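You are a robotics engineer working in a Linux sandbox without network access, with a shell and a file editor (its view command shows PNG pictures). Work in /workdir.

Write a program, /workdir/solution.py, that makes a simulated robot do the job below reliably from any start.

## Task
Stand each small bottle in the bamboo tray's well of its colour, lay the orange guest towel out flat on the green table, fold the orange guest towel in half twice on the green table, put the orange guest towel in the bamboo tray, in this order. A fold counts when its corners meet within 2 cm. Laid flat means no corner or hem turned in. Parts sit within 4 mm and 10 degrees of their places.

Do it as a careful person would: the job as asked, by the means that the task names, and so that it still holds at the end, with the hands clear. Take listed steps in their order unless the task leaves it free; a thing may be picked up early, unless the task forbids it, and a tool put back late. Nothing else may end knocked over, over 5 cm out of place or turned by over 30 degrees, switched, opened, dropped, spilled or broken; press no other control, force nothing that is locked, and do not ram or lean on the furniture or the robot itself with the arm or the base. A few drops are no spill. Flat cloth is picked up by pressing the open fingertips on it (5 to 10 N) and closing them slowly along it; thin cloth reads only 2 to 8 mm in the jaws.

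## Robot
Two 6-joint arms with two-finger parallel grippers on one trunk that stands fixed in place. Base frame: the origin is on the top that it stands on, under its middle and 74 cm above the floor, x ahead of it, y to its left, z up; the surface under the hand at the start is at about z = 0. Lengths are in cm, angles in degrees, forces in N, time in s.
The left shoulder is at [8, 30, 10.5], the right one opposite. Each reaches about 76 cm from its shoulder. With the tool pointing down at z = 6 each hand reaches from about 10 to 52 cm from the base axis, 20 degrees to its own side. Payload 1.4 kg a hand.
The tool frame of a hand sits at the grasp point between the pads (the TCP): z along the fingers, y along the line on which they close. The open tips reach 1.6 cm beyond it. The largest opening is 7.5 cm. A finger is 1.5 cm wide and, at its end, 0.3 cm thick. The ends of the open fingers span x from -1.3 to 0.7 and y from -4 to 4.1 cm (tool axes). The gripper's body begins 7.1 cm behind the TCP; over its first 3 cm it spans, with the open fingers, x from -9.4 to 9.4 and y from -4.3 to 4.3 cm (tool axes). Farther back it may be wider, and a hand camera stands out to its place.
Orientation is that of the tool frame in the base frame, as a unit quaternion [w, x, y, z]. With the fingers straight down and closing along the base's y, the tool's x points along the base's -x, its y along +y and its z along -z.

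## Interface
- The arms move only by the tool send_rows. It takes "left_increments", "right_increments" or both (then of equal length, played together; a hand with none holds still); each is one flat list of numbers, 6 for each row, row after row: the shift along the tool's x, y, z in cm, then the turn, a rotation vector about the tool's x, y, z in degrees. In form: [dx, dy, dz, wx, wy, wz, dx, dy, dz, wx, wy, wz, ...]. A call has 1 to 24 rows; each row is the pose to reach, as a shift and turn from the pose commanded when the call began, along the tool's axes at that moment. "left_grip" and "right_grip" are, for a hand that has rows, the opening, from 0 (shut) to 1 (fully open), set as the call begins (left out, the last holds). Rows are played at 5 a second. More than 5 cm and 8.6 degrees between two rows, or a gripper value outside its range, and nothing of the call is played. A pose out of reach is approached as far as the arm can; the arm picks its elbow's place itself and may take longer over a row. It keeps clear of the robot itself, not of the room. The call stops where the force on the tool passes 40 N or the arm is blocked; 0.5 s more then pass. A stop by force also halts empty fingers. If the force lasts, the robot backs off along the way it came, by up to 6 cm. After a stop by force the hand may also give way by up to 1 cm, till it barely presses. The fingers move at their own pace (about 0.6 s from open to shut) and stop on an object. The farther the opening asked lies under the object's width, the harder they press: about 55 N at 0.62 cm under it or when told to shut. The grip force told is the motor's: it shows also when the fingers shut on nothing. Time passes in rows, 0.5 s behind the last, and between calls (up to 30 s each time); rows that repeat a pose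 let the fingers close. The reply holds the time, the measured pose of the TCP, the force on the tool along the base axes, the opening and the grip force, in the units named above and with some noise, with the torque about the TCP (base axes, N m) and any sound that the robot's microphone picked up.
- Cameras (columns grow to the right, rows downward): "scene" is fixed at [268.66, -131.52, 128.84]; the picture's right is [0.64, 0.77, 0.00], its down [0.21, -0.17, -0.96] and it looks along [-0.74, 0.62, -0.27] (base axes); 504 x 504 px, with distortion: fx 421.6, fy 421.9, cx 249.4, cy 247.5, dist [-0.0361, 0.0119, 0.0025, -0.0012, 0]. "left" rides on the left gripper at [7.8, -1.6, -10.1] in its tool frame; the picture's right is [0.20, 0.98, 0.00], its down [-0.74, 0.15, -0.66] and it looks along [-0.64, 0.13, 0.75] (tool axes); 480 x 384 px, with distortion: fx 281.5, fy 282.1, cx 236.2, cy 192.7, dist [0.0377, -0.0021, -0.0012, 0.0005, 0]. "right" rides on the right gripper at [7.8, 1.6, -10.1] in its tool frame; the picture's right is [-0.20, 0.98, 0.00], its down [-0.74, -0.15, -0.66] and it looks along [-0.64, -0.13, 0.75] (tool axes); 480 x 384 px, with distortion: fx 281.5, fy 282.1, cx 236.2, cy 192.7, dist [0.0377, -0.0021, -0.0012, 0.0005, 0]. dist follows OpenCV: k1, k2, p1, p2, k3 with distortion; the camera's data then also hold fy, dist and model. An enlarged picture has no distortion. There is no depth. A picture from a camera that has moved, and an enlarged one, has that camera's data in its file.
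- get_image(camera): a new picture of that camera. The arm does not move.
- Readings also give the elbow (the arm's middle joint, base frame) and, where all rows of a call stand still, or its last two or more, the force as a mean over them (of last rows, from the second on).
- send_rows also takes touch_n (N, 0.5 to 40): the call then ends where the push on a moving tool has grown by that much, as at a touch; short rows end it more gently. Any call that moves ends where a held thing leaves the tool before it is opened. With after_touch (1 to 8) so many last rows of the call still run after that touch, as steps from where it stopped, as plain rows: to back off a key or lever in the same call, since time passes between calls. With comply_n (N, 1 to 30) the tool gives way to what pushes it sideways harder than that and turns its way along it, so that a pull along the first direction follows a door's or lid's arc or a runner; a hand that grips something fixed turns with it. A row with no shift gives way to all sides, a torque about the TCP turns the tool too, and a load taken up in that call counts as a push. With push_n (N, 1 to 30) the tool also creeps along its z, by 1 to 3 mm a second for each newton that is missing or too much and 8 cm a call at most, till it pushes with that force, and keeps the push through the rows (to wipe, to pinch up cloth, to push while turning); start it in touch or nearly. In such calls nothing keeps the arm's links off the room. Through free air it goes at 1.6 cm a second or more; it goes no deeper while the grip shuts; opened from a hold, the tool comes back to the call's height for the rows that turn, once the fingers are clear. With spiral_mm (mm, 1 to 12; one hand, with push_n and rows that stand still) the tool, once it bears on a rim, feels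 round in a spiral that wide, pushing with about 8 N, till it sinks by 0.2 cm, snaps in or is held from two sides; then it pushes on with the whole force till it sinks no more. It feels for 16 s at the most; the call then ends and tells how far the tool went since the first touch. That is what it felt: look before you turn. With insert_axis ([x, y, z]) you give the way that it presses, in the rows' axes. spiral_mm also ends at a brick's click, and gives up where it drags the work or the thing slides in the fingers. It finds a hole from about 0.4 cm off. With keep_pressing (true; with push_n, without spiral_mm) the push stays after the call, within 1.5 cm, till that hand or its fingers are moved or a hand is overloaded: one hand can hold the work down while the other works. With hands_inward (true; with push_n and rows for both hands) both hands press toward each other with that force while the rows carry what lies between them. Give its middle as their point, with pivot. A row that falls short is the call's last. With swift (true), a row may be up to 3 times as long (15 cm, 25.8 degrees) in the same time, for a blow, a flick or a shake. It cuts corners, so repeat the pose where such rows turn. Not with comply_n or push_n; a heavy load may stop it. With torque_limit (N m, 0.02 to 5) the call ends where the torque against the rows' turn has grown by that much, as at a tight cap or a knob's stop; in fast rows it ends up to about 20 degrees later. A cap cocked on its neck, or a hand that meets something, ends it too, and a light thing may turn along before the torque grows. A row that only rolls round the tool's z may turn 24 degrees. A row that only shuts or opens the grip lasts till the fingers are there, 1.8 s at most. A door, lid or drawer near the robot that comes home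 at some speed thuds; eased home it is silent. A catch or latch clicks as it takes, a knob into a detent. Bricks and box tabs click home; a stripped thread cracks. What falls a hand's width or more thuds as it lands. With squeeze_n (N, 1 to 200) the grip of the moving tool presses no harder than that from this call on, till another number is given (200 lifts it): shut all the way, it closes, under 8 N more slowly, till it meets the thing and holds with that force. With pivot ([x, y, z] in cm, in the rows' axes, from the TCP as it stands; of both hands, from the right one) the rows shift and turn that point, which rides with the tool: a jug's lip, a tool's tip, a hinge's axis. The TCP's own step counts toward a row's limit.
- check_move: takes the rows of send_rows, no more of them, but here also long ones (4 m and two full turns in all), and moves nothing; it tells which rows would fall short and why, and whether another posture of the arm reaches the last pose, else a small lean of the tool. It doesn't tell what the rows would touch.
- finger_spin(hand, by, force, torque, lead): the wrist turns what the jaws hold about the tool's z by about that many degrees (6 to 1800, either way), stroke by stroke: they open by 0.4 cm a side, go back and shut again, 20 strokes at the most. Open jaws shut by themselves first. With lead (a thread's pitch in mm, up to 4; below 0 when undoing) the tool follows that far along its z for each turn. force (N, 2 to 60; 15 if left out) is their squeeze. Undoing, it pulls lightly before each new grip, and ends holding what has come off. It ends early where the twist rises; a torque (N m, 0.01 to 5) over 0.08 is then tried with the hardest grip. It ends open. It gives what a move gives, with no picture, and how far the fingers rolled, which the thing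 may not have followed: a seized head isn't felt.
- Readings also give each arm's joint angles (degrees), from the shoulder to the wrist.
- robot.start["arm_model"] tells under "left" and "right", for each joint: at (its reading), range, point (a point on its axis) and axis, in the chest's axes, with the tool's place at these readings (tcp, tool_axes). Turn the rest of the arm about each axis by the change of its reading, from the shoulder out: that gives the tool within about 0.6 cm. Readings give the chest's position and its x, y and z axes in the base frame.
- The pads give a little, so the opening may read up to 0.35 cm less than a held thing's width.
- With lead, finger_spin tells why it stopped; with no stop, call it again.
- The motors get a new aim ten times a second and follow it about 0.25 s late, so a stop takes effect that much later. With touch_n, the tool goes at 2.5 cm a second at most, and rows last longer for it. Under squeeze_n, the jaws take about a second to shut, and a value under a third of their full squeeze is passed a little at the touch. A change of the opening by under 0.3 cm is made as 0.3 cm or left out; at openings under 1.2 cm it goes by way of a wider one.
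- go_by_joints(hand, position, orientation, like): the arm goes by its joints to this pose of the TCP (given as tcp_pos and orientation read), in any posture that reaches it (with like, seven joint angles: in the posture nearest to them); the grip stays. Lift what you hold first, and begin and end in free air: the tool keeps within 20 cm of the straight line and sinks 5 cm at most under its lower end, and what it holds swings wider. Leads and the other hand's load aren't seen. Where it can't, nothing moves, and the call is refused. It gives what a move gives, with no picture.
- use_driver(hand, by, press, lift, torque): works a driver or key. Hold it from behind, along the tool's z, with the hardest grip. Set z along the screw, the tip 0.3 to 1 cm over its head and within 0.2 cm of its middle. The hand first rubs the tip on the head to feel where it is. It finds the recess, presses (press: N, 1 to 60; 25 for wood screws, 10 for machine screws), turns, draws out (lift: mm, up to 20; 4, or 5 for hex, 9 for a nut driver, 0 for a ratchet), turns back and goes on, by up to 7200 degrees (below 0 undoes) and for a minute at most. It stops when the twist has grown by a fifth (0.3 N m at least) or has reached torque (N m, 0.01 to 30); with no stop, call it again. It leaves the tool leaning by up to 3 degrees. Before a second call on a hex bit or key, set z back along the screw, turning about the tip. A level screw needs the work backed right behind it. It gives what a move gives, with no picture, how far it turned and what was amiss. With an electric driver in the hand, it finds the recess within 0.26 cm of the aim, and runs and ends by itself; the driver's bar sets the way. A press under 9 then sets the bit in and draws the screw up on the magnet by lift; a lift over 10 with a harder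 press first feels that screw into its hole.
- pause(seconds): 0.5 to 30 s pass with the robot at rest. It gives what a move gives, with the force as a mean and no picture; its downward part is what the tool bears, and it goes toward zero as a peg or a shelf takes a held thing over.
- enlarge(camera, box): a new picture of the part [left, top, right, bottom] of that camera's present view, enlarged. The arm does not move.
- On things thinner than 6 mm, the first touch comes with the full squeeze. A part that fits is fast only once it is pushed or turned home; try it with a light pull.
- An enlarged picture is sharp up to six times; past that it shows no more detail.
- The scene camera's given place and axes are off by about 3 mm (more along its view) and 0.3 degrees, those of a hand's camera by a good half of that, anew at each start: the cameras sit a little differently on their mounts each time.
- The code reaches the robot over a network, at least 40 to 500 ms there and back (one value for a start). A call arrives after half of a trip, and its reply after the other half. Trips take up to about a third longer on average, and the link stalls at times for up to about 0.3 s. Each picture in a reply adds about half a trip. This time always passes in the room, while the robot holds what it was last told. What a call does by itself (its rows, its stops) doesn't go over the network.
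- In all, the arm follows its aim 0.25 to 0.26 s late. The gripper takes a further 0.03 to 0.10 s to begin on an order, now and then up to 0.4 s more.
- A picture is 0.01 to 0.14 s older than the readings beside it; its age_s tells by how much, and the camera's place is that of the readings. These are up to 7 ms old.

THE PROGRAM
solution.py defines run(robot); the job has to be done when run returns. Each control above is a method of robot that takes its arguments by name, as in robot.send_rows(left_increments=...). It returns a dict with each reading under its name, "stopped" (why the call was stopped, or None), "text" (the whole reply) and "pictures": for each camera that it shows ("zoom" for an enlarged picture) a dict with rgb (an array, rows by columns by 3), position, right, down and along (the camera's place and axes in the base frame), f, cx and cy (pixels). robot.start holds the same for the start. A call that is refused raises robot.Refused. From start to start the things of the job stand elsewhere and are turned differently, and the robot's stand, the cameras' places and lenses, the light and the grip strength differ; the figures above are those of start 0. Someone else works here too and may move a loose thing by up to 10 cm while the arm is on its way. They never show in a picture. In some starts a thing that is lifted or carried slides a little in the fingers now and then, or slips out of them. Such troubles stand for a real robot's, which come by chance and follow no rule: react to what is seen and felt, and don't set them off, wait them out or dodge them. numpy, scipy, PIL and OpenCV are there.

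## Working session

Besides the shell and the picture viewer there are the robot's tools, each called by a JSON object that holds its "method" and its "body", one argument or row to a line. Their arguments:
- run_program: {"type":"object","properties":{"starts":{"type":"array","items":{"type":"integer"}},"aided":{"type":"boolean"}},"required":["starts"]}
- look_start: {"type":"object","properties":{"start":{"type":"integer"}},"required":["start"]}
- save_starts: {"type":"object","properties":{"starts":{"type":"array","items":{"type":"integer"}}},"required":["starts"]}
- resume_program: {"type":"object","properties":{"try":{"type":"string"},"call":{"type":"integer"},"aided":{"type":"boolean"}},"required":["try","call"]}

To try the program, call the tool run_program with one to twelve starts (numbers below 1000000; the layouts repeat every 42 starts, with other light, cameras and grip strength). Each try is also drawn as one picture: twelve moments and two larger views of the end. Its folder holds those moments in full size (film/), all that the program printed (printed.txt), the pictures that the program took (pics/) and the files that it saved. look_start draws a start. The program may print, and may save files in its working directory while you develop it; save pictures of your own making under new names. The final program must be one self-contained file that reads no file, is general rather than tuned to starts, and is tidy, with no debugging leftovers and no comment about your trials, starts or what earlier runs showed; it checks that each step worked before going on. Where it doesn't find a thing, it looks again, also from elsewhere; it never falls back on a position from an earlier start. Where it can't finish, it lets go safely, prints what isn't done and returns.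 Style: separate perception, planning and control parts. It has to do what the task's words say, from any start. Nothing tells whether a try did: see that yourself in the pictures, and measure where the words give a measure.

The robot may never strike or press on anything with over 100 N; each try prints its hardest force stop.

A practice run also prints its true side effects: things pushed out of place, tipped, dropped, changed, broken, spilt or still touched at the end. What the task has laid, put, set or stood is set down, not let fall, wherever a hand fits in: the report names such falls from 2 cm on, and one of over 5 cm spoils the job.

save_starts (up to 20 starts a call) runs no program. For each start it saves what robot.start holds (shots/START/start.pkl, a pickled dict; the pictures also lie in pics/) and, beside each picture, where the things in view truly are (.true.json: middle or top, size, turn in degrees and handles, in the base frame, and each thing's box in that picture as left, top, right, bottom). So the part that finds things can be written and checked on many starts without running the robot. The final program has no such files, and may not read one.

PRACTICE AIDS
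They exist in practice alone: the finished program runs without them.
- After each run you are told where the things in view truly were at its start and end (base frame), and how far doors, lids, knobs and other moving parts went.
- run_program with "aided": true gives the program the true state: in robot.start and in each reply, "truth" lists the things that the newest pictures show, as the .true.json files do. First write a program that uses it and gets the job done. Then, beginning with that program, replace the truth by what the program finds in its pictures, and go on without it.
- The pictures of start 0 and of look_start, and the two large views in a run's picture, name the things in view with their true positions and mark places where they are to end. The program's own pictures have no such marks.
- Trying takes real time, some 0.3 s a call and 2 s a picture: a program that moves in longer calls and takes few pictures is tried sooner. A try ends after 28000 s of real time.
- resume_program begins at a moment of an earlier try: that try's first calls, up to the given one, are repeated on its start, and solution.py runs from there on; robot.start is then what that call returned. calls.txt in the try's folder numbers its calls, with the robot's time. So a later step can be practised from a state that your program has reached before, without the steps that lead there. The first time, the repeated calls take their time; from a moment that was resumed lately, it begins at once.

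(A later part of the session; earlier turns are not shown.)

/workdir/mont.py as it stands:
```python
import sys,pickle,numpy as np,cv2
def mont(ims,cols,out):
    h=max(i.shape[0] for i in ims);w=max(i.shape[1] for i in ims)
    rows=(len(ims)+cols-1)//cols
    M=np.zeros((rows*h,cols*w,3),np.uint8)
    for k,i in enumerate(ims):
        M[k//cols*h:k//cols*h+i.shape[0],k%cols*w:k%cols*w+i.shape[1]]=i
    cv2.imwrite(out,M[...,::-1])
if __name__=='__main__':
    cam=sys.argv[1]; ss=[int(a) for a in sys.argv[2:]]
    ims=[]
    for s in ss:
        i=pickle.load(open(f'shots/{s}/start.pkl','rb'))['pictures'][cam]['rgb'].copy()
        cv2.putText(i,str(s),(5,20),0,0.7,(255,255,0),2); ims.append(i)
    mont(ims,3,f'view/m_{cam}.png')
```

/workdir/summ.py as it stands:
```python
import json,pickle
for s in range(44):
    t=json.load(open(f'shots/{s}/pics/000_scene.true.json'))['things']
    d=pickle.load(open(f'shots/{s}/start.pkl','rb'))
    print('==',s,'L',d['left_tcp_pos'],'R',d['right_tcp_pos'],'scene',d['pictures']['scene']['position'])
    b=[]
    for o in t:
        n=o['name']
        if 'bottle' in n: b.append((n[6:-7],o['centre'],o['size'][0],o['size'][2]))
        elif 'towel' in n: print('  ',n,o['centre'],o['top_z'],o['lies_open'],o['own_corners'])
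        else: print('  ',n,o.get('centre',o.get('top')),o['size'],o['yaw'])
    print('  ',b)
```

```bash
cd /workdir; ls; ls src; cat src/10_geometry.py
```

```text
__pycache__
cal0.pkl
cal0.py
cal1.py
col0.py
dev.py
kin0.py
lib0.py
mont.py
mrun.py
per0.py
pics
pnp0.py
runs
shots
solution.py
src
start0
summ.py
t1.py
t2.py
t3.py
t4.py
view
10_geometry.py
"""Stands the bottles in their wells, spreads the towel, folds it twice and puts it in the tray.

Lengths are in cm, angles in degrees, forces in N. The parts are: geometry, perception,
planning, control and the job itself.
"""
import itertools
from dataclasses import dataclass

import cv2
import numpy as np
from scipy import ndimage
from scipy.optimize import least_squares
from scipy.spatial.transform import Rotation

HANDS = ("left", "right")
SIDE = {"left": 1, "right": -1}
OTHER = {"left": "right", "right": "left"}
UP = np.array([0.0, 0.0, 1.0])

BOTTLE_RADIUS, BOTTLE_HEIGHT, CAP_RADIUS = 1.4, 7.8, 1.1
GREY_TRAY_FLOOR = 0.4
TRAY_LENGTH, TRAY_WIDTH, TRAY_TOP, TRAY_FLOOR = 33.6, 21.0, 2.6, 0.6
WELL_RADIUS, RING_RADIUS, WELL_PITCH, WELL_ROW_OFFSET = 1.52, 2.0, 4.1, 14.0
BED_OFFSET = 2.7


class Setback(Exception):
    """A step did not work out; the caller may look again and retry."""


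# ======================================================================================
# Geometry: rotations, the arms' kinematics and clearances
# ======================================================================================

FINGERS_DOWN = np.diag([-1.0, 1.0, -1.0])
JOINT_LOW = np.array([-148.0, -88.0, 22.0, -88.0, -88.0, -118.0])
JOINT_HIGH = np.array([148.0, 118.0, 175.0, 88.0, 88.0, 118.0])
SHOULDER_OFFSET, UPPER_ARM, WRIST_DROP = 2.0, 26.4, 7.4
FOREARM = np.array([24.5, 0.0, 6.0])
WRIST_TO_TCP = np.array([-4.4, 0.0, -16.62])
TIP_REACH, FULL_OPENING = 1.6, 7.5


def turn(axis, degrees):
    """Rotation matrices about the x, y or z axis (0, 1, 2) for any array of angles."""
    angle = np.radians(degrees)
    i, j = (axis + 1) % 3, (axis + 2) % 3
    matrix = np.zeros(np.shape(angle) + (3, 3))
    matrix[..., axis, axis] = 1
    matrix[..., i, i] = matrix[..., j, j] = np.cos(angle)
    matrix[..., j, i] = np.sin(angle)
    matrix[..., i, j] = -np.sin(angle)
    return matrix


def to_rotvec(matrix):
    return Rotation.from_matrix(matrix).as_rotvec(degrees=True)


def from_rotvec(degrees):
    return Rotation.from_rotvec(degrees, degrees=True).as_matrix()


def norm(vectors):
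    return np.linalg.norm(vectors, axis=-1)


def unit(vectors):
    return vectors / np.maximum(norm(vectors), 1e-9)[..., None]


def heading(vector):
    return np.degrees(np.arctan2(vector[..., 1], vector[..., 0]))


def direction(degrees):
    return np.stack([np.cos(np.radians(degrees)), np.sin(np.radians(degrees))], -1)


def across(vector):
    """The plane vector turned a quarter turn to the left."""
    return np.stack([-vector[..., 1], vector[..., 0]], -1)


def wrap(degrees):
    return (degrees + 180) % 360 - 180


def at_height(points, z):
    points = np.asarray(points, float)[..., :2]
    return np.concatenate([points, np.broadcast_to(z, points.shape[:-1])[..., None]], -1)


def tool_axes(yaw, lean=0.0):
    """Tool orientation with level jaws; the camera looks, and the fingers lean, toward yaw."""
    return turn(2, yaw) @ turn(1, -np.asarray(lean, float)) @ FINGERS_DOWN


@dataclass
class Block:
    """An upright obstacle on the table: a rectangle, grown by a radius."""
    centre: np.ndarray
    height: float
    half_size: tuple = (0.0, 0.0)
    yaw: float = 0.0
    radius: float = 0.0

    def side_distance(self, points):
        local = (points[..., :2] - self.centre[:2]) @ turn(2, self.yaw)[:2, :2]
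        return norm(np.maximum(np.abs(local) - self.half_size, 0)) - self.radius

    def distance(self, points):
        beside, above = self.side_distance(points), points[..., 2] - self.height
        return np.hypot(np.maximum(beside, 0), np.maximum(above, 0)) + np.minimum(np.maximum(beside, above), 0)


MAST = np.array([[0, 0, 1, 5.0]] + [[-0.16 * z, 0, z, 3.0] for z in range(6, 60, 5)] + [[-9, 0, 63, 7.0]])


def sphere_gap(first, second):
    """Least gap between two sets of spheres (x, y, z, radius), for each leading index."""
    first, second = first[..., :, None, :], second[..., None, :, :]
    return (norm(first[..., :3] - second[..., :3]) - first[..., 3] - second[..., 3]).min(axis=(-2, -1))


class Arm:
    """One arm's kinematics. Joints: swing, shoulder, elbow, wrist pitch, wrist lean, roll.

    The motors' readings differ from the true angles by `offsets`, and the camera sits off its
    stated place by `mount_shift` and `mount_turn`; the calibration estimates all three.
    """

    def __init__(self, hand):
        self.hand = hand
        self.side = SIDE[hand]
        self.base = np.array([6.0, 30.0 * self.side, 10.5])
        self.offsets = np.zeros(6)
        self.mount_shift = np.zeros(3)
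        self.mount_turn = np.zeros(3)
        self.camera_place = np.array([7.8, -1.6 * self.side, -10.1])
        along = unit(np.array([-0.642, 0.133 * self.side, 0.755]))
        right = unit(np.array([0.133 * self.side, 0.642, 0.0]))
        self.camera_axes = np.column_stack([right, np.cross(along, right), along])

    def links(self, angles):
        """Places and orientations along the arm, from the shoulder to the TCP."""
        angles = np.asarray(angles, float)
        swing = turn(2, angles[..., 0])
        upper = swing @ turn(1, angles[..., 1])
        fore = upper @ turn(1, angles[..., 2] - 90)
        wrist = fore @ turn(1, angles[..., 3] - 90)
        hand = wrist @ turn(0, angles[..., 4]) @ turn(2, angles[..., 5])
        shoulder = self.base + SHOULDER_OFFSET * swing[..., 0]
        elbow = shoulder + UPPER_ARM * upper[..., 2]
        pitch = elbow + fore @ FOREARM
        centre = pitch - WRIST_DROP * wrist[..., 2]
        return [(shoulder, upper), (elbow, fore), (centre, wrist), (centre + hand @ WRIST_TO_TCP, hand @ FINGERS_DOWN)]

    def read_pose(self, joints):
        """The TCP's pose as the robot reckons it."""
        return self.links(joints)[-1]

    def pose(self, joints):
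        """The TCP's true pose at these joint readings."""
        return self.links(joints + self.offsets)[-1]

    def camera(self, joints):
        place, axes = self.pose(joints)
        return place + axes @ self.camera_place, axes @ self.camera_axes

    def read_joints(self, place, axes):
        """Inverse of read_pose; out of reach, the elbow comes out beyond its range."""
        hand = axes @ FINGERS_DOWN
        centre = place - hand @ WRIST_TO_TCP - self.base
        swing = heading(centre)
        local = turn(2, -swing) @ hand
        pitch = np.arctan2(local[..., 0, 2], local[..., 2, 2])
        lean = -np.arcsin(np.clip(local[..., 1, 2], -1, 1))
        roll = np.arctan2(local[..., 1, 0], local[..., 1, 1])
        out = norm(centre[..., :2]) - SHOULDER_OFFSET + WRIST_DROP * np.sin(pitch)
        up = centre[..., 2] + WRIST_DROP * np.cos(pitch)
        fore = norm(FOREARM)
        cosine = (out ** 2 + up ** 2 - UPPER_ARM ** 2 - fore ** 2) / (2 * UPPER_ARM * fore)
        bend = np.arccos(np.clip(cosine, -1, 1))
        shoulder = np.arctan2(out, up) - np.arctan2(fore * np.sin(bend), UPPER_ARM + fore * np.cos(bend))
        elbow = bend + np.arctan2(FOREARM[2], FOREARM[0]) - np.maximum(cosine - 1, 0)
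        rest = np.stack([shoulder, elbow, pitch + np.pi - shoulder - elbow, lean, roll], -1)
        return np.concatenate([swing[..., None], np.degrees(rest)], -1)

    def solve(self, place, axes):
        """Joint readings at which the TCP truly has this pose."""
        return self.read_joints(np.asarray(place, float), axes) - self.offsets

    @staticmethod
    def joint_margin(joints):
        return np.minimum(joints - JOINT_LOW, JOINT_HIGH - joints).min(axis=-1)

    def spheres(self, joints, opening=FULL_OPENING, load=()):
        """Spheres covering the arm's links, its wrist and its hand with a load (tool frame)."""
        shoulder, elbow, wrist, tool = self.links(joints + self.offsets)
        jaw = opening / 2
        fingers = [[x, sign * (jaw + y), z, radius] for sign in (-1, 1) for x, y, z, radius in (
            (-0.2, 0.1, 1.0, 0.6), (-0.6, 0.4, -0.8, 1.0), (-1.4, 0.7, -3.2, 1.8),
            (-4.6, 0.3, -4.6, 1.6), (-8.0, 0.0, -5.4, 1.5))]
        body = [[-4.4, 0, -9.0, 4.8], [-4.4, 0, -13.0, 3.3], [3.0, -self.side, -11.0, 1.0], [*self.camera_place, 2.2]]

        def carried(frame, local):
            local = np.array(local, float)
            centres = frame[0][..., None, :] + local[:, :3] @ np.swapaxes(frame[1], -1, -2)
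            return at_radius(centres, local[:, 3])

        post = carried(shoulder, [[0, 0, z, 4.3 if z == 0 else 3.5] for z in (0, 5, 10, 15, 20, 26)])
        foot = np.broadcast_to([*self.base[:2], 4.0, 4.2], post.shape[:-2] + (1, 4))
        fore = carried(elbow, [[x, 0, 6, 3.5] for x in (0, 6, 12, 18)] + [[*FOREARM, 4.0]])
        motors = carried(wrist, [[0, 0, 1.5, 3.8], [5.5, 0, 0, 3.8]])
        return np.concatenate([foot, post, fore], -2), motors, carried(tool, fingers + body + list(load))

    def all_spheres(self, joints, opening=FULL_OPENING):
        return np.concatenate(self.spheres(joints, opening), -2)

    def clearance(self, joints, blocks=(), neighbour=None, opening=FULL_OPENING, load=(), floor=0.0):
        """Least gap to the arm itself, the mast, the other arm's spheres, blocks and a floor."""
        links, motors, hand = self.spheres(joints, opening, load)
        front = np.concatenate([motors, hand], -2)
        moving = np.concatenate([links[..., 3:, :], front], -2)
        gaps = [sphere_gap(hand, links), sphere_gap(motors, links[..., :7, :]), sphere_gap(moving, MAST),
                (front[..., 2] - front[..., 3]).min(-1) - floor]
        if neighbour is not None:
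            gaps.append(sphere_gap(moving, neighbour))
        gaps += [(block.distance(front) - front[..., 3]).min(-1) for block in blocks]
        return np.min(gaps, axis=0)


def at_radius(centres, radii):
    return np.concatenate([centres, np.broadcast_to(radii, centres.shape[:-1])[..., None]], -1)
```

```bash
cd /workdir; cat dev.py; cat per0.py; cat mrun.py
```

```text
"""development helpers"""
import time,pickle
from lib0 import *
from scipy.spatial.transform import Slerp
def rotvec(R): return np.degrees(Rot.from_matrix(R).as_rotvec())
def tool(yaw,lean_dir=0,lean=0):
    """fingers down, camera looking toward yaw; then fingers leaning toward lean_dir"""
    return Rz(lean_dir)@Ry(-lean)@Rz(yaw-lean_dir)@DOWN
def azim(h,p): return np.degrees(np.arctan2(p[1]-30*SIDE[h],p[0]-6))
def best_tool(h,p,yaw,m=4):
    for lean in range(0,120,3):
        R=tool(yaw,azim(h,p),lean)
        if margin(ik(h,p,R))>m: return R
    raise ValueError(f'unreachable {h} {p} {yaw}')
class Bot:
    def __init__(s,robot):
        s.r=robot;s.last=robot.start;s.log=[];s.t0=time.time();s.truth=robot.start.get('truth')
        s.cmd={h:s.pose(h) for h in SIDE};s.grip={h:min(1,s.last[h+'_width']/7.5) for h in SIDE}
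    def pose(s,h): return np.array(s.last[h+'_tcp_pos']),quat_R(s.last[h+'_orientation'])
    def q(s,h): return q_of(h,s.last[h+'_joint angles'])
    def take(s,r):
        s.last=r
        x=[l for l in r['text'].split('\n') if not l.startswith(('left_','right_','chest','clock')) and 'joints allow' not in l]
        if x: print('TEXT',x)
        if r.get('truth'): s.truth=r['truth']
        return r
    def say(s,h,tag=''):
        p,R=s.pose(h);l=s.last
        print(f"{tag} {h} t={l['clock']} real={time.time()-s.t0:.0f} p={p} e={p-s.cmd[h][0]} er={rotvec(R@s.cmd[h][1].T)} F={l[h+'_wrist_force']} w={l[h+'_width']} g={l[h+'_grip_force']} {'STOP' if l['stopped'] else ''}",flush=True)
    def goto(s,h,p,R):
        q=ik(h,p,R)
        s.take(s.r.go_by_joints(hand=h,position=[float(v) for v in p],orientation=R_quat(R),like=[float(v) for v in angles_of(h,q)]));s.cmd[h]=(np.array(p,float),R)
    def goq(s,h,q): s.goto(h,*fk(h,q))
    def rows(s,paths,grip=None,**kw):
        n=max(len(v) for v in paths.values())
        for k in range(0,n,24):
            a={}
            for h,P in paths.items():
                P=(P+[P[-1]]*(n-len(P)))[k:k+24];p0,R0=s.cmd[h]
                a[h+'_increments']=[float(v) for p,R in P for v in np.r_[R0.T@(p-p0),rotvec(R0.T@R)]]
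                if grip and h in grip: a[h+'_grip']=s.grip[h]=grip[h]
                s.cmd[h]=P[-1]
            r=s.take(s.r.send_rows(**a,**kw))
            if r['stopped'] or 'push_n' in kw:
                for h in paths: s.cmd[h]=s.pose(h)
                if r['stopped']:break
        return r
    def line(s,targets,step=3.,turn=7.,hold=0,**kw):
        """targets: hand -> pose or list of poses"""
        T={h:(t if isinstance(t,list) else [t]) for h,t in targets.items()};paths={h:[] for h in T};cur={h:s.cmd[h] for h in T}
        for i in range(max(len(t) for t in T.values())):
            tg={h:T[h][min(i,len(T[h])-1)] for h in T};tg={h:(np.array(p,float),cur[h][1] if R is None else R) for h,(p,R) in tg.items()}
            n=int(max(1,*[np.ceil(max(np.linalg.norm(tg[h][0]-cur[h][0])/step,np.linalg.norm(rotvec(cur[h][1].T@tg[h][1]))/turn)) for h in T]))
            for h in T:
                w=Rot.from_matrix(cur[h][1].T@tg[h][1]).as_rotvec()
                paths[h]+=[(cur[h][0]+(tg[h][0]-cur[h][0])*k/n,cur[h][1]@Rot.from_rotvec(w*k/n).as_matrix()) for k in range(1,n+1)]
            cur=tg
        for h in T: paths[h]+=[paths[h][-1]]*hold
        return s.rows(paths,**kw)
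    def jaws(s,g,n=3,**kw): return s.rows({h:[s.cmd[h]]*n for h in g},grip=g,**kw)
    def pic(s,h):
        r=s.r.get_image(camera=h)
        if r.get('truth'): s.truth=r['truth']
        s.log.append((h,s.last,r));return r['pictures'][h]
    def zoom(s,c=(35,0,18),half=42):
        k=s.sc=getattr(s,'sc',None) or s.r.start['pictures'].get('scene') or s.r.get_image(camera='scene')['pictures']['scene']
        X=np.array([k['right'],k['down'],k['along']])@(np.array(c)-k['position']);u=X[:2]/X[2]*k['f']+[k['cx'],k['cy']];r=half/X[2]*k['f']
        r=s.r.enlarge(camera='scene',box=[int(v) for v in np.clip([u[0]-r,u[1]-r,u[0]+r,u[1]+r],0,503)])
        if r.get('truth'): s.truth=r['truth']
        return r['pictures']['zoom']
    def towel(s,tag=''):
        t=s.truth['things'] if isinstance(s.truth,dict) else s.truth
        for o in t or []:
            if 'towel' in o['name']:
                print(tag,'TOWEL',{k:v for k,v in o.items() if k not in('name','box','corners')},flush=True);return o
    def save(s): pickle.dump(s.log,open('log.pkl','wb'))

def pinch(b,h,p,R,opening=.5,push=7,look=True):
    p=np.array([p[0],p[1],1.6*-R[2,2]+.3])
    b.line({h:(p+[0,0,4],R)},grip={h:opening});b.say(h,'above')
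    if look:b.pic(h)
    b.line({h:(p+[0,0,-1.2],R)},step=.5,touch_n=4);b.say(h,'touch')
    b.rows({h:[b.cmd[h]]*3},push_n=push);b.say(h,'push')
    if look:b.pic(h)
    b.rows({h:[b.cmd[h]]*6},grip={h:0},push_n=push);b.say(h,'shut')
    if look:b.pic(h)
from lib0 import *
from scipy.optimize import least_squares
from scipy import ndimage
class View:
    def __init__(s,pic,pos=None,C=None):
        s.rgb=pic['rgb'];s.pos=np.array(pic['position']) if pos is None else pos
        if C is None:
            u,_,v=np.linalg.svd(np.array([pic['right'],pic['down'],pic['along']]).T);C=u@v
        s.C=C;s.K=np.array([[pic['f'],0,pic['cx']],[0,pic.get('fy',pic['f']),pic['cy']],[0,0,1.]]);s.dist=np.array(pic.get('dist',np.zeros(5)),float)
        im=s.rgb.astype(np.float32)/255;H,S,V=cv2.cvtColor(im,cv2.COLOR_RGB2HSV).transpose(2,0,1)
        m=(H>60)&(H<170)&(S>.07)&(S<.4)&(V>.35)
        g=np.array([150,174,139])/255/np.median(im[m],0) if m.sum()>2000 else np.ones(3)
        s.im=(im*g).astype(np.float32);s.hsv=cv2.cvtColor(cv2.GaussianBlur(s.im,(0,0),.7),cv2.COLOR_RGB2HSV)
    def project(s,P):
        X=(np.asarray(P,float)-s.pos)@s.C;z=np.maximum(X[...,2],1e-3);x=X[...,0]/z;y=X[...,1]/z;r=np.minimum(x*x+y*y,4)
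        k1,k2,p1,p2,k3=s.dist;d=1+r*(k1+r*(k2+r*k3))
        return np.stack([s.K[0,0]*(x*d+2*p1*x*y+p2*(r+2*x*x))+s.K[0,2],s.K[1,1]*(y*d+p1*(r+2*y*y)+2*p2*x*y)+s.K[1,2]],-1)
    def ray(s,u):
        n=cv2.undistortPoints(np.array(u,float).reshape(-1,1,2),s.K,s.dist)[:,0];return (np.c_[n,np.ones(len(n))]@s.C.T).reshape(np.shape(u)[:-1]+(3,))
    def hit(s,u,z): d=s.ray(u);return s.pos+d*((z-s.pos[2])/d[...,2:])
    def sample(s,img,P):
        u=s.project(P).astype(np.float32);sh=u.shape[:-1];u=u.reshape(sh[0],-1,2)
        o=cv2.remap(img,u[...,0],u[...,1],cv2.INTER_LINEAR,borderMode=cv2.BORDER_CONSTANT,borderValue=0);return o.reshape(sh+img.shape[2:])
HUES={'yellow':(42,62,.62),'green':(100,150,.42),'blue':(200,245,.45),'purple':(255,305,.4),'pink':(315,360,.22)}
def cmask(v,c):
    lo,hi,sm=HUES[c];H,S,V=v.hsv.transpose(2,0,1);return ((H>lo)&(H<hi)&(S>sm)&(V>.15)).astype(np.float32)
def circle(v,c,z,r,reach,n=48,fixed=False):
    a=np.linspace(0,2*np.pi,n,endpoint=False);D=np.c_[np.cos(a),np.sin(a)];c=np.array(c[:2],float)
    for it in range(3):
        t=np.linspace(-reach,reach,25);P=c+D[:,None]*(r+t)[None,:,None];P=np.dstack([P,np.full(P.shape[:2],z)])
        I=v.sample(v.im,P);G=np.linalg.norm(ndimage.gaussian_filter1d(I,1.5,axis=1,order=1),axis=2)
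        k=G[:,1:-1].argmax(1)+1;i=np.arange(n);g0,g1,g2=G[i,k-1],G[i,k],G[i,k+1]
        off=t[k]+np.clip(.5*(g0-g2)/np.minimum(g0-2*g1+g2,-1e-9),-1,1)*(t[1]-t[0])
        ok=(g1>=g0)&(g1>=g2)&(I.max(2).min(1)>.03);w=np.minimum(g1/np.median(g1),1)*ok
        A=np.c_[D,np.ones(n)*(not fixed)];x=np.zeros(3)
        for s in(reach,.12,.06,.05):
            ww=w/(1+((off-A@x)/s)**2);x=np.linalg.solve(A.T@(A*ww[:,None])+1e-3*np.eye(3),A.T@(ww*off))
        c=c+x[:2];good=(np.abs(off-A@x)<.07)&ok;r=r+x[2];reach=max(reach*.75,.22)
    return np.r_[c,z],r,good.mean()
def grid(c,half,step,z):
    t=np.arange(-half,half+step/2,step);X,Y=np.meshgrid(c[0]+t,c[1]+t,indexing='ij');return np.dstack([X,Y,np.full(X.shape,z)])
def ring(v,col,near,half=7):
    G=grid(near,half,.1,2.6);M=v.sample(cmask(v,col),G);t=np.arange(-24,25)*.1;r=np.hypot(*np.meshgrid(t,t))
    on=((r>1.58)&(r<1.95)).astype(np.float32);off=(r<1.35).astype(np.float32)
    S=cv2.filter2D(M,-1,on/on.sum()-off/off.sum(),borderType=cv2.BORDER_CONSTANT);i=np.unravel_index(S.argmax(),S.shape)
    if S[i]<.6: return None
    return circle(v,G[i],2.6,1.55,.25)
def cap(v,col,near,half=7):
    G=grid(near,half,.1,8.2);M=v.sample(cmask(v,col),G)>.5;M=cv2.morphologyEx(M.astype(np.uint8),cv2.MORPH_OPEN,cv2.getStructuringElement(cv2.MORPH_ELLIPSE,(17,17)))>0
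    if not M.any():return None
    P=G[M][:,:2];d=np.linalg.norm(P-v.pos[:2],axis=1);p=P[d>d.max()-.15].mean(0);e=(p-v.pos[:2])/np.linalg.norm(p-v.pos[:2])
    return circle(v,p-e*1.1,8.2,1.15,.35)
import sys,glob,cv2,numpy as np,os
from mont import mont
run=glob.glob(f'runs/{int(sys.argv[1]):03d}_*')[0] if sys.argv[1].isdigit() else sys.argv[1]
pat=sys.argv[2] if len(sys.argv)>2 else 'pics/*.png'
fs=sorted(glob.glob(run+'/'+pat))
if len(sys.argv)>3: fs=eval('fs['+sys.argv[3]+']')
cols=int(sys.argv[4]) if len(sys.argv)>4 else 3
sc=float(sys.argv[5]) if len(sys.argv)>5 else 1
ims=[]
for f in fs:
    i=cv2.imread(f)[...,::-1].copy();i=cv2.resize(i,None,fx=sc,fy=sc,interpolation=cv2.INTER_AREA);cv2.putText(i,os.path.basename(f)[:-4],(4,14),0,0.5,(255,255,0),1);ims.append(i)
mont(ims,cols,'view/m.png');print(len(fs))
```

```bash
cd /workdir; python3 summ.py | head -50; cat cal1.py; cat solution.py; cat shots/0/pics/*scene*.true.json 2>/dev/null | head -c 3000; ls shots/0 shots/0/pics
```

```text
== 0 L [39.85, 29.76, 12.85] R [39.85, -29.77, 13.08] scene [ 268.66 -131.52  128.84]
   bamboo tray [33.8, 30.1, 1.3] [21.0, 33.6, 2.6] 113.0
   orange guest towel [40.5, -7.4, 2.0] 6.8 0.27 [[37.7, -16.3, 0.3], [45.3, -4.3, 0.3], [49.2, 0.9, 2.8], [32.4, -15.0, 0.3]]
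   bamboo tray [36.3, 31.1, 0.6] [19.8, 27.0] 113.0
   small grey tray [41.2, -36.4, 0.7] [13.0, 19.0, 1.4] 73.0
   sugar lumps carton [25.4, 33.9, -25.0] [4.6, 4.6, 11.2] 90.0
   rosehip tea tin [25.4, 26.0, -26.6] [4.6, 4.6, 8.0] 90.0
   [('hand cream', [39.1, -32.6, 4.3], 2.8, 7.8), ('bath foam', [46.3, -41.2, 4.3], 2.8, 7.8), ('shower gel', [45.1, -34.4, 4.3], 2.8, 7.8), ('sun lotion', [34.4, -37.6, 4.3], 2.8, 7.8), ('pillow mist', [40.3, -39.4, 4.3], 2.8, 7.8)]
== 1 L [39.85, 29.76, 12.8] R [25.0, -48.6, 13.1] scene [141.72 -66.63 120.81]
   bamboo tray [37.5, 28.3, 1.3] [21.0, 33.6, 2.6] 102.0
   orange guest towel [40.5, -7.4, 2.0] 6.8 0.27 [[37.7, -16.3, 0.3], [45.3, -4.3, 0.3], [49.2, 0.9, 2.8], [32.4, -15.0, 0.3]]
   green table [28.0, -5.0, 0.0] [119.0, 69.0] 90.0
   bamboo tray [40.2, 28.8, 0.6] [19.8, 27.0] 102.0
   small grey tray [44.5, -35.0, 0.7] [13.0, 19.0, 1.4] 75.0
   [('hand cream', [42.3, -31.2, 4.3], 2.8, 7.8), ('bath foam', [49.6, -39.6, 4.3], 2.8, 7.8), ('shower gel', [48.3, -32.8, 4.3], 2.8, 7.8), ('sun lotion', [37.7, -36.3, 4.3], 2.8, 7.8), ('pillow mist', [43.7, -38.0, 4.3], 2.8, 7.8)]
== 2 L [39.88, 29.77, 12.62] R [39.7, -29.82, 13.12] scene [179.8  -87.86 109.9 ]
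   bamboo tray [41.9, 25.6, 1.3] [21.0, 33.6, 2.6] 98.0
   orange guest towel [40.5, -7.4, 2.0] 6.8 0.27 [[37.7, -16.3, 0.3], [45.3, -4.3, 0.3], [49.2, 0.9, 2.8], [32.4, -15.0, 0.3]]
   green table [28.0, -5.0, 0.0] [119.0, 69.0] 90.0
   bamboo tray [44.6, 26.0, 0.6] [19.8, 27.0] 98.0
   small grey tray [40.0, -34.6, 0.7] [13.0, 19.0, 1.4] 111.0
   [('hand cream', [36.0, -32.8, 4.3], 2.8, 7.8), ('bath foam', [46.9, -35.4, 4.3], 2.8, 7.8), ('shower gel', [41.8, -30.7, 4.3], 2.8, 7.8), ('sun lotion', [35.3, -39.7, 4.3], 2.8, 7.8), ('pillow mist', [41.1, -37.5, 4.3], 2.8, 7.8)]
== 3 L [39.79, 29.77, 12.6] R [39.94, -29.8, 13.03] scene [287.06 120.24 117.24]
   bamboo tray [42.1, 35.1, 1.3] [21.0, 33.6, 2.6] 85.0
   orange guest towel [40.5, 2.6, 2.0] 6.8 0.27 [[37.7, -6.3, 0.3], [45.3, 5.7, 0.3], [49.2, 10.9, 2.8], [32.4, -5.0, 0.3]]
   bamboo tray [44.8, 34.9, 0.6] [19.8, 27.0] 85.0
   small grey tray [37.1, -30.1, 0.7] [13.0, 19.0, 1.4] 100.0
   rosehip tea tin [25.4, 36.0, -26.6] [4.6, 4.6, 8.0] 90.0
   sugar lumps carton [25.4, 43.9, -25.0] [4.6, 4.6, 11.2] 90.0
   [('hand cream', [33.5, -27.5, 4.3], 2.8, 7.8), ('bath foam', [43.7, -32.1, 4.3], 2.8, 7.8), ('shower gel', [39.6, -26.5, 4.3], 2.8, 7.8), ('sun lotion', [31.5, -34.2, 4.3], 2.8, 7.8), ('pillow mist', [37.6, -33.1, 4.3], 2.8, 7.8)]
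== 4 L [39.89, 29.77, 12.2] R [39.73, -29.81, 13.13] scene [ -79.06 -102.34  109.33]
   bamboo tray [33.3, 27.6, 1.3] [21.0, 33.6, 2.6] 69.0
   orange guest towel [35.5, -7.4, 2.0] 6.8 0.27 [[32.7, -16.3, 0.3], [40.3, -4.3, 0.3], [44.2, 0.9, 2.8], [27.4, -15.0, 0.3]]
   green table [23.0, -5.0, 0.0] [119.0, 69.0] 90.0
   bamboo tray [35.8, 26.7, 0.6] [19.8, 27.0] 69.0
   small grey tray [31.7, -36.5, 0.7] [13.0, 19.0, 1.4] 100.0
   [('hand cream', [28.1, -34.0, 4.3], 2.8, 7.8), ('bath foam', [38.3, -38.6, 4.3], 2.8, 7.8), ('shower gel', [34.2, -33.0, 4.3], 2.8, 7.8), ('sun lotion', [26.1, -40.6, 4.3], 2.8, 7.8), ('pillow mist', [32.2, -39.6, 4.3], 2.8, 7.8)]
== 5 L [39.88, 29.8, 12.35] R [39.87, -29.79, 13.09] scene [351.33  89.71 146.42]
   bamboo tray [31.9, 34.9, 1.3] [21.0, 33.6, 2.6] 97.0
   orange guest towel [40.5, 2.6, 2.0] 6.8 0.27 [[37.7, -6.3, 0.3], [45.3, 5.7, 0.3], [49.2, 10.9, 2.8], [32.4, -5.0, 0.3]]
   bamboo tray [34.6, 35.2, 0.6] [19.8, 27.0] 97.0
   small grey tray [38.4, -24.5, 0.7] [13.0, 19.0, 1.4] 108.0
   rosehip tea tin [25.4, 36.0, -26.6] [4.6, 4.6, 8.0] 90.0
   sugar lumps carton [25.4, 43.9, -25.0] [4.6, 4.6, 11.2] 90.0
   [('hand cream', [34.5, -22.4, 4.3], 2.8, 7.8), ('bath foam', [45.2, -25.6, 4.3], 2.8, 7.8), ('shower gel', [40.4, -20.6, 4.3], 2.8, 7.8), ('sun lotion', [33.4, -29.3, 4.3], 2.8, 7.8), ('pillow mist', [39.3, -27.4, 4.3], 2.8, 7.8)]
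== 6 L [39.98, 29.79, 11.15] R [39.89, -29.79, 13.08] scene [321.09 400.31 131.37]
   bamboo tray [36.8, 32.6, 1.3] [21.0, 33.6, 2.6] 80.0
   orange guest towel [40.5, -7.4, 2.0] 6.8 0.27 [[37.7, -16.3, 0.3], [45.3, -4.3, 0.3], [49.2, 0.9, 2.8], [32.4, -15.0, 0.3]]
   green table [28.0, -5.0, 0.0] [119.0, 69.0] 90.0
   bamboo tray [39.5, 32.1, 0.6] [19.8, 27.0] 80.0
from per0 import *
import copy
data=pickle.load(open('cal0.pkl','rb'))
for (st,h),(obs,T) in data.items():
    cols=list(T);T0=np.array([T[c] for c in cols])
    def res(x,per=False):
        P=T0.copy();P[:,:2]+=x[12:22].reshape(5,2);P[:,2]+=x[22];r=[]
        for q,tcp,v,o in obs:
            p0,R0=fk(h,q);p,R=fk(h,q+x[:6]);w=copy.copy(v)
            w.pos=p+R@(R0.T@(v.pos-p0)+x[6:9]);w.C=R@Rot.from_rotvec(np.radians(x[9:12])).as_matrix()@R0.T@v.C
            r.append(np.array([w.project(P[cols.index(c)])-u for c,u in o.items()]).reshape(-1,2))
        if per:return r
        return np.r_[np.concatenate(r).ravel(),x[:6]/4,x[6:9]/.2,x[9:12]/.2,x[12:22]/(.05 if h=='right' else .5),x[22]/.05]
    s=least_squares(res,np.zeros(23),loss='soft_l1');r=res(s.x,True)
    print(st,h,'dq',s.x[:6],'cam',s.x[6:12],'rms',np.sqrt((np.concatenate(r)**2).mean()).round(2),'before',np.sqrt((np.concatenate(res(s.x*0,True))**2).mean()).round(1))
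    print('    per view',np.array([np.linalg.norm(a.mean(0)) for a in r if len(a)]).round(1),'within',np.median([a.std(0).mean() for a in r if len(a)>2]).round(2))
    if h=='left':P=T0[:,:2]+s.x[12:22].reshape(5,2);print('    pitch',np.linalg.norm(np.diff(P,axis=0),axis=1),s.x[12:22].reshape(5,2).mean(0))
import sys
sys.path.insert(0,'/workdir')
from dev import *
def views(h,T,n,rng):
    out=[];c0,C0=cam_in_tool(h)
    while len(out)<n:
        q=rng.uniform([-80,-45,30,-20,-50,-115],[80,50,150,86,50,115]);p,R,pts=fk(h,q,True);c=p+R@c0;C=R@C0
        X=(T-c)@C;u=X[:,:2]/X[:,2:]*282+[236,192];base=np.array([6,30*SIDE[h],0])
        if X[:,2].min()<5 or p[2]<15 or c[2]<17 or pts[3][2]<22 or np.linalg.norm(X.mean(0))>42 or X.mean(0)@C[2]>-0.55*np.linalg.norm(X.mean(0)): continue
        if min(np.linalg.norm((x-base)[:2]) for x in (p,c))<13 or min(p[1]*SIDE[h],c[1]*SIDE[h])<8 or min(p[0],c[0])<10: continue
        ok=(u[:,0]>25)&(u[:,0]<455)&(u[:,1]>20)&((u[:,1]<125)|((u[:,0]>190)&(u[:,0]<290)&(u[:,1]<280)))
        if ok.mean()>.79: out.append(q)
    return out
def run(robot):
    b=Bot(robot);rng=np.random.default_rng(1)
    T=b.truth['things'] if isinstance(b.truth,dict) else b.truth
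    B=np.array([o['centre'] for o in T if 'bottle' in o['name']])+[0,0,3.9]
    tr=[o for o in T if o['name']=='bamboo tray' and 'centre' in o][0]
    W=np.array([[k*4,14,1.3] for k in range(-2,3)])@Rz(tr['yaw']).T+tr['centre']
    b.goq('right',[0,-5,95,85,0,0]);b.goq('left',[0,-5,95,85,0,0])
    b.zoom((18,-30,22),22);b.zoom((18,30,22),22)
    for h,P in (('right',B),('left',W)):
        for i,q in enumerate(views(h,P,16,rng)):
            try:b.goq(h,q)
            except robot.Refused as e: print('refused',q,e);continue
            k=b.pic(h)
            if b.last['stopped']:print(q)
            if i<2:
                X=np.array([k['right'],k['down'],k['along']])@(P.mean(0)-k['position']);u=X[:2]/X[2]*k['f']+[k['cx'],k['cy']]
                robot.enlarge(camera=h,box=[int(v) for v in np.clip([u[0]-100,u[1]-80,u[0]+100,u[1]+80],0,[479,383]*2)])
        b.goq(h,[0,-5,95,85,0,0])
    b.save()
{"time_s": 0.0, "things": [{"name": "bamboo tray", "centre": [33.8, 30.1, 1.3], "size": [21.0, 33.6, 2.6], "yaw": 113.0, "tilt": 0, "foot_top_z": [0.0, 2.6], "box": [184, 300, 239, 322]}, {"name": "small hand cream bottle", "centre": [39.1, -32.6, 4.3], "size": [2.8, 2.8, 7.8], "yaw": 73.0, "tilt": 0, "foot_top_z": [0.4, 8.2], "box": [132, 329, 136, 341]}, {"name": "small bath foam bottle", "centre": [46.3, -41.2, 4.3], "size": [2.8, 2.8, 7.8], "yaw": 73.0, "tilt": 0, "foot_top_z": [0.4, 8.2], "box": [123, 336, 128, 350]}, {"name": "small shower gel bottle", "centre": [45.1, -34.4, 4.3], "size": [2.8, 2.8, 7.8], "yaw": 73.0, "tilt": 0, "foot_top_z": [0.4, 8.2], "box": [133, 333, 138, 346]}, {"name": "small sun lotion bottle", "centre": [34.4, -37.6, 4.3], "size": [2.8, 2.8, 7.8], "yaw": 73.0, "tilt": 0, "foot_top_z": [0.4, 8.2], "box": [121, 328, 125, 341]}, {"name": "small pillow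 mist bottle", "centre": [40.3, -39.4, 4.3], "size": [2.8, 2.8, 7.8], "yaw": 73.0, "tilt": 0, "foot_top_z": [0.4, 8.2], "box": [122, 332, 127, 345]}, {"name": "orange guest towel", "centre": [40.5, -7.4, 2.0], "corners": [[41.4, 4.9, 1.0], [30.3, -14.5, 0.5], [39.6, -21.0, 0.7], [49.2, 0.9, 2.8]], "top_z": 6.8, "own_corners": [[37.7, -16.3, 0.3], [45.3, -4.3, 0.3], [49.2, 0.9, 2.8], [32.4, -15.0, 0.3]], "lies_open": 0.27, "box": [151, 318, 193, 337]}, {"name": "bamboo tray", "top": [36.3, 31.1, 0.6], "size": [19.8, 27.0], "yaw": 113.0}, {"name": "small grey tray", "centre": [41.2, -36.4, 0.7], "size": [13.0, 19.0, 1.4], "yaw": 73.0, "tilt": 0, "foot_top_z": [0.0, 1.4], "box": [118, 335, 143, 353]}, {"name": "sugar lumps carton", "centre": [25.4, 33.9, -25.0], "size": [4.6, 4.6, 11.2], "yaw": 90.0, "tilt": 0, "foot_top_z": [-30.6, -19.4], "box": [205, 337, 214, 346]}, {"name": "rosehip tea tin", "centre": [25.4, 26.0, -26.6], "size": [4.6, 4.6, 8.0], "yaw": 90.0, "tilt": 0, "foot_top_z": [-30.6, -22.6], "box": [198, 341, 205, 349]}]}shots/0:
pics
start.pkl

shots/0/pics:
000_left.json
000_left.png
000_left.true.json
000_right.json
000_right.png
000_right.true.json
000_scene.json
000_scene.png
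000_scene.true.jsonTraceback (most recent call last):
  File "/workdir/summ.py", line 12, in <module>
    print('  ',b)
    ~~~~~^^^^^^^^
BrokenPipeError: [Errno 32] Broken pipe
```

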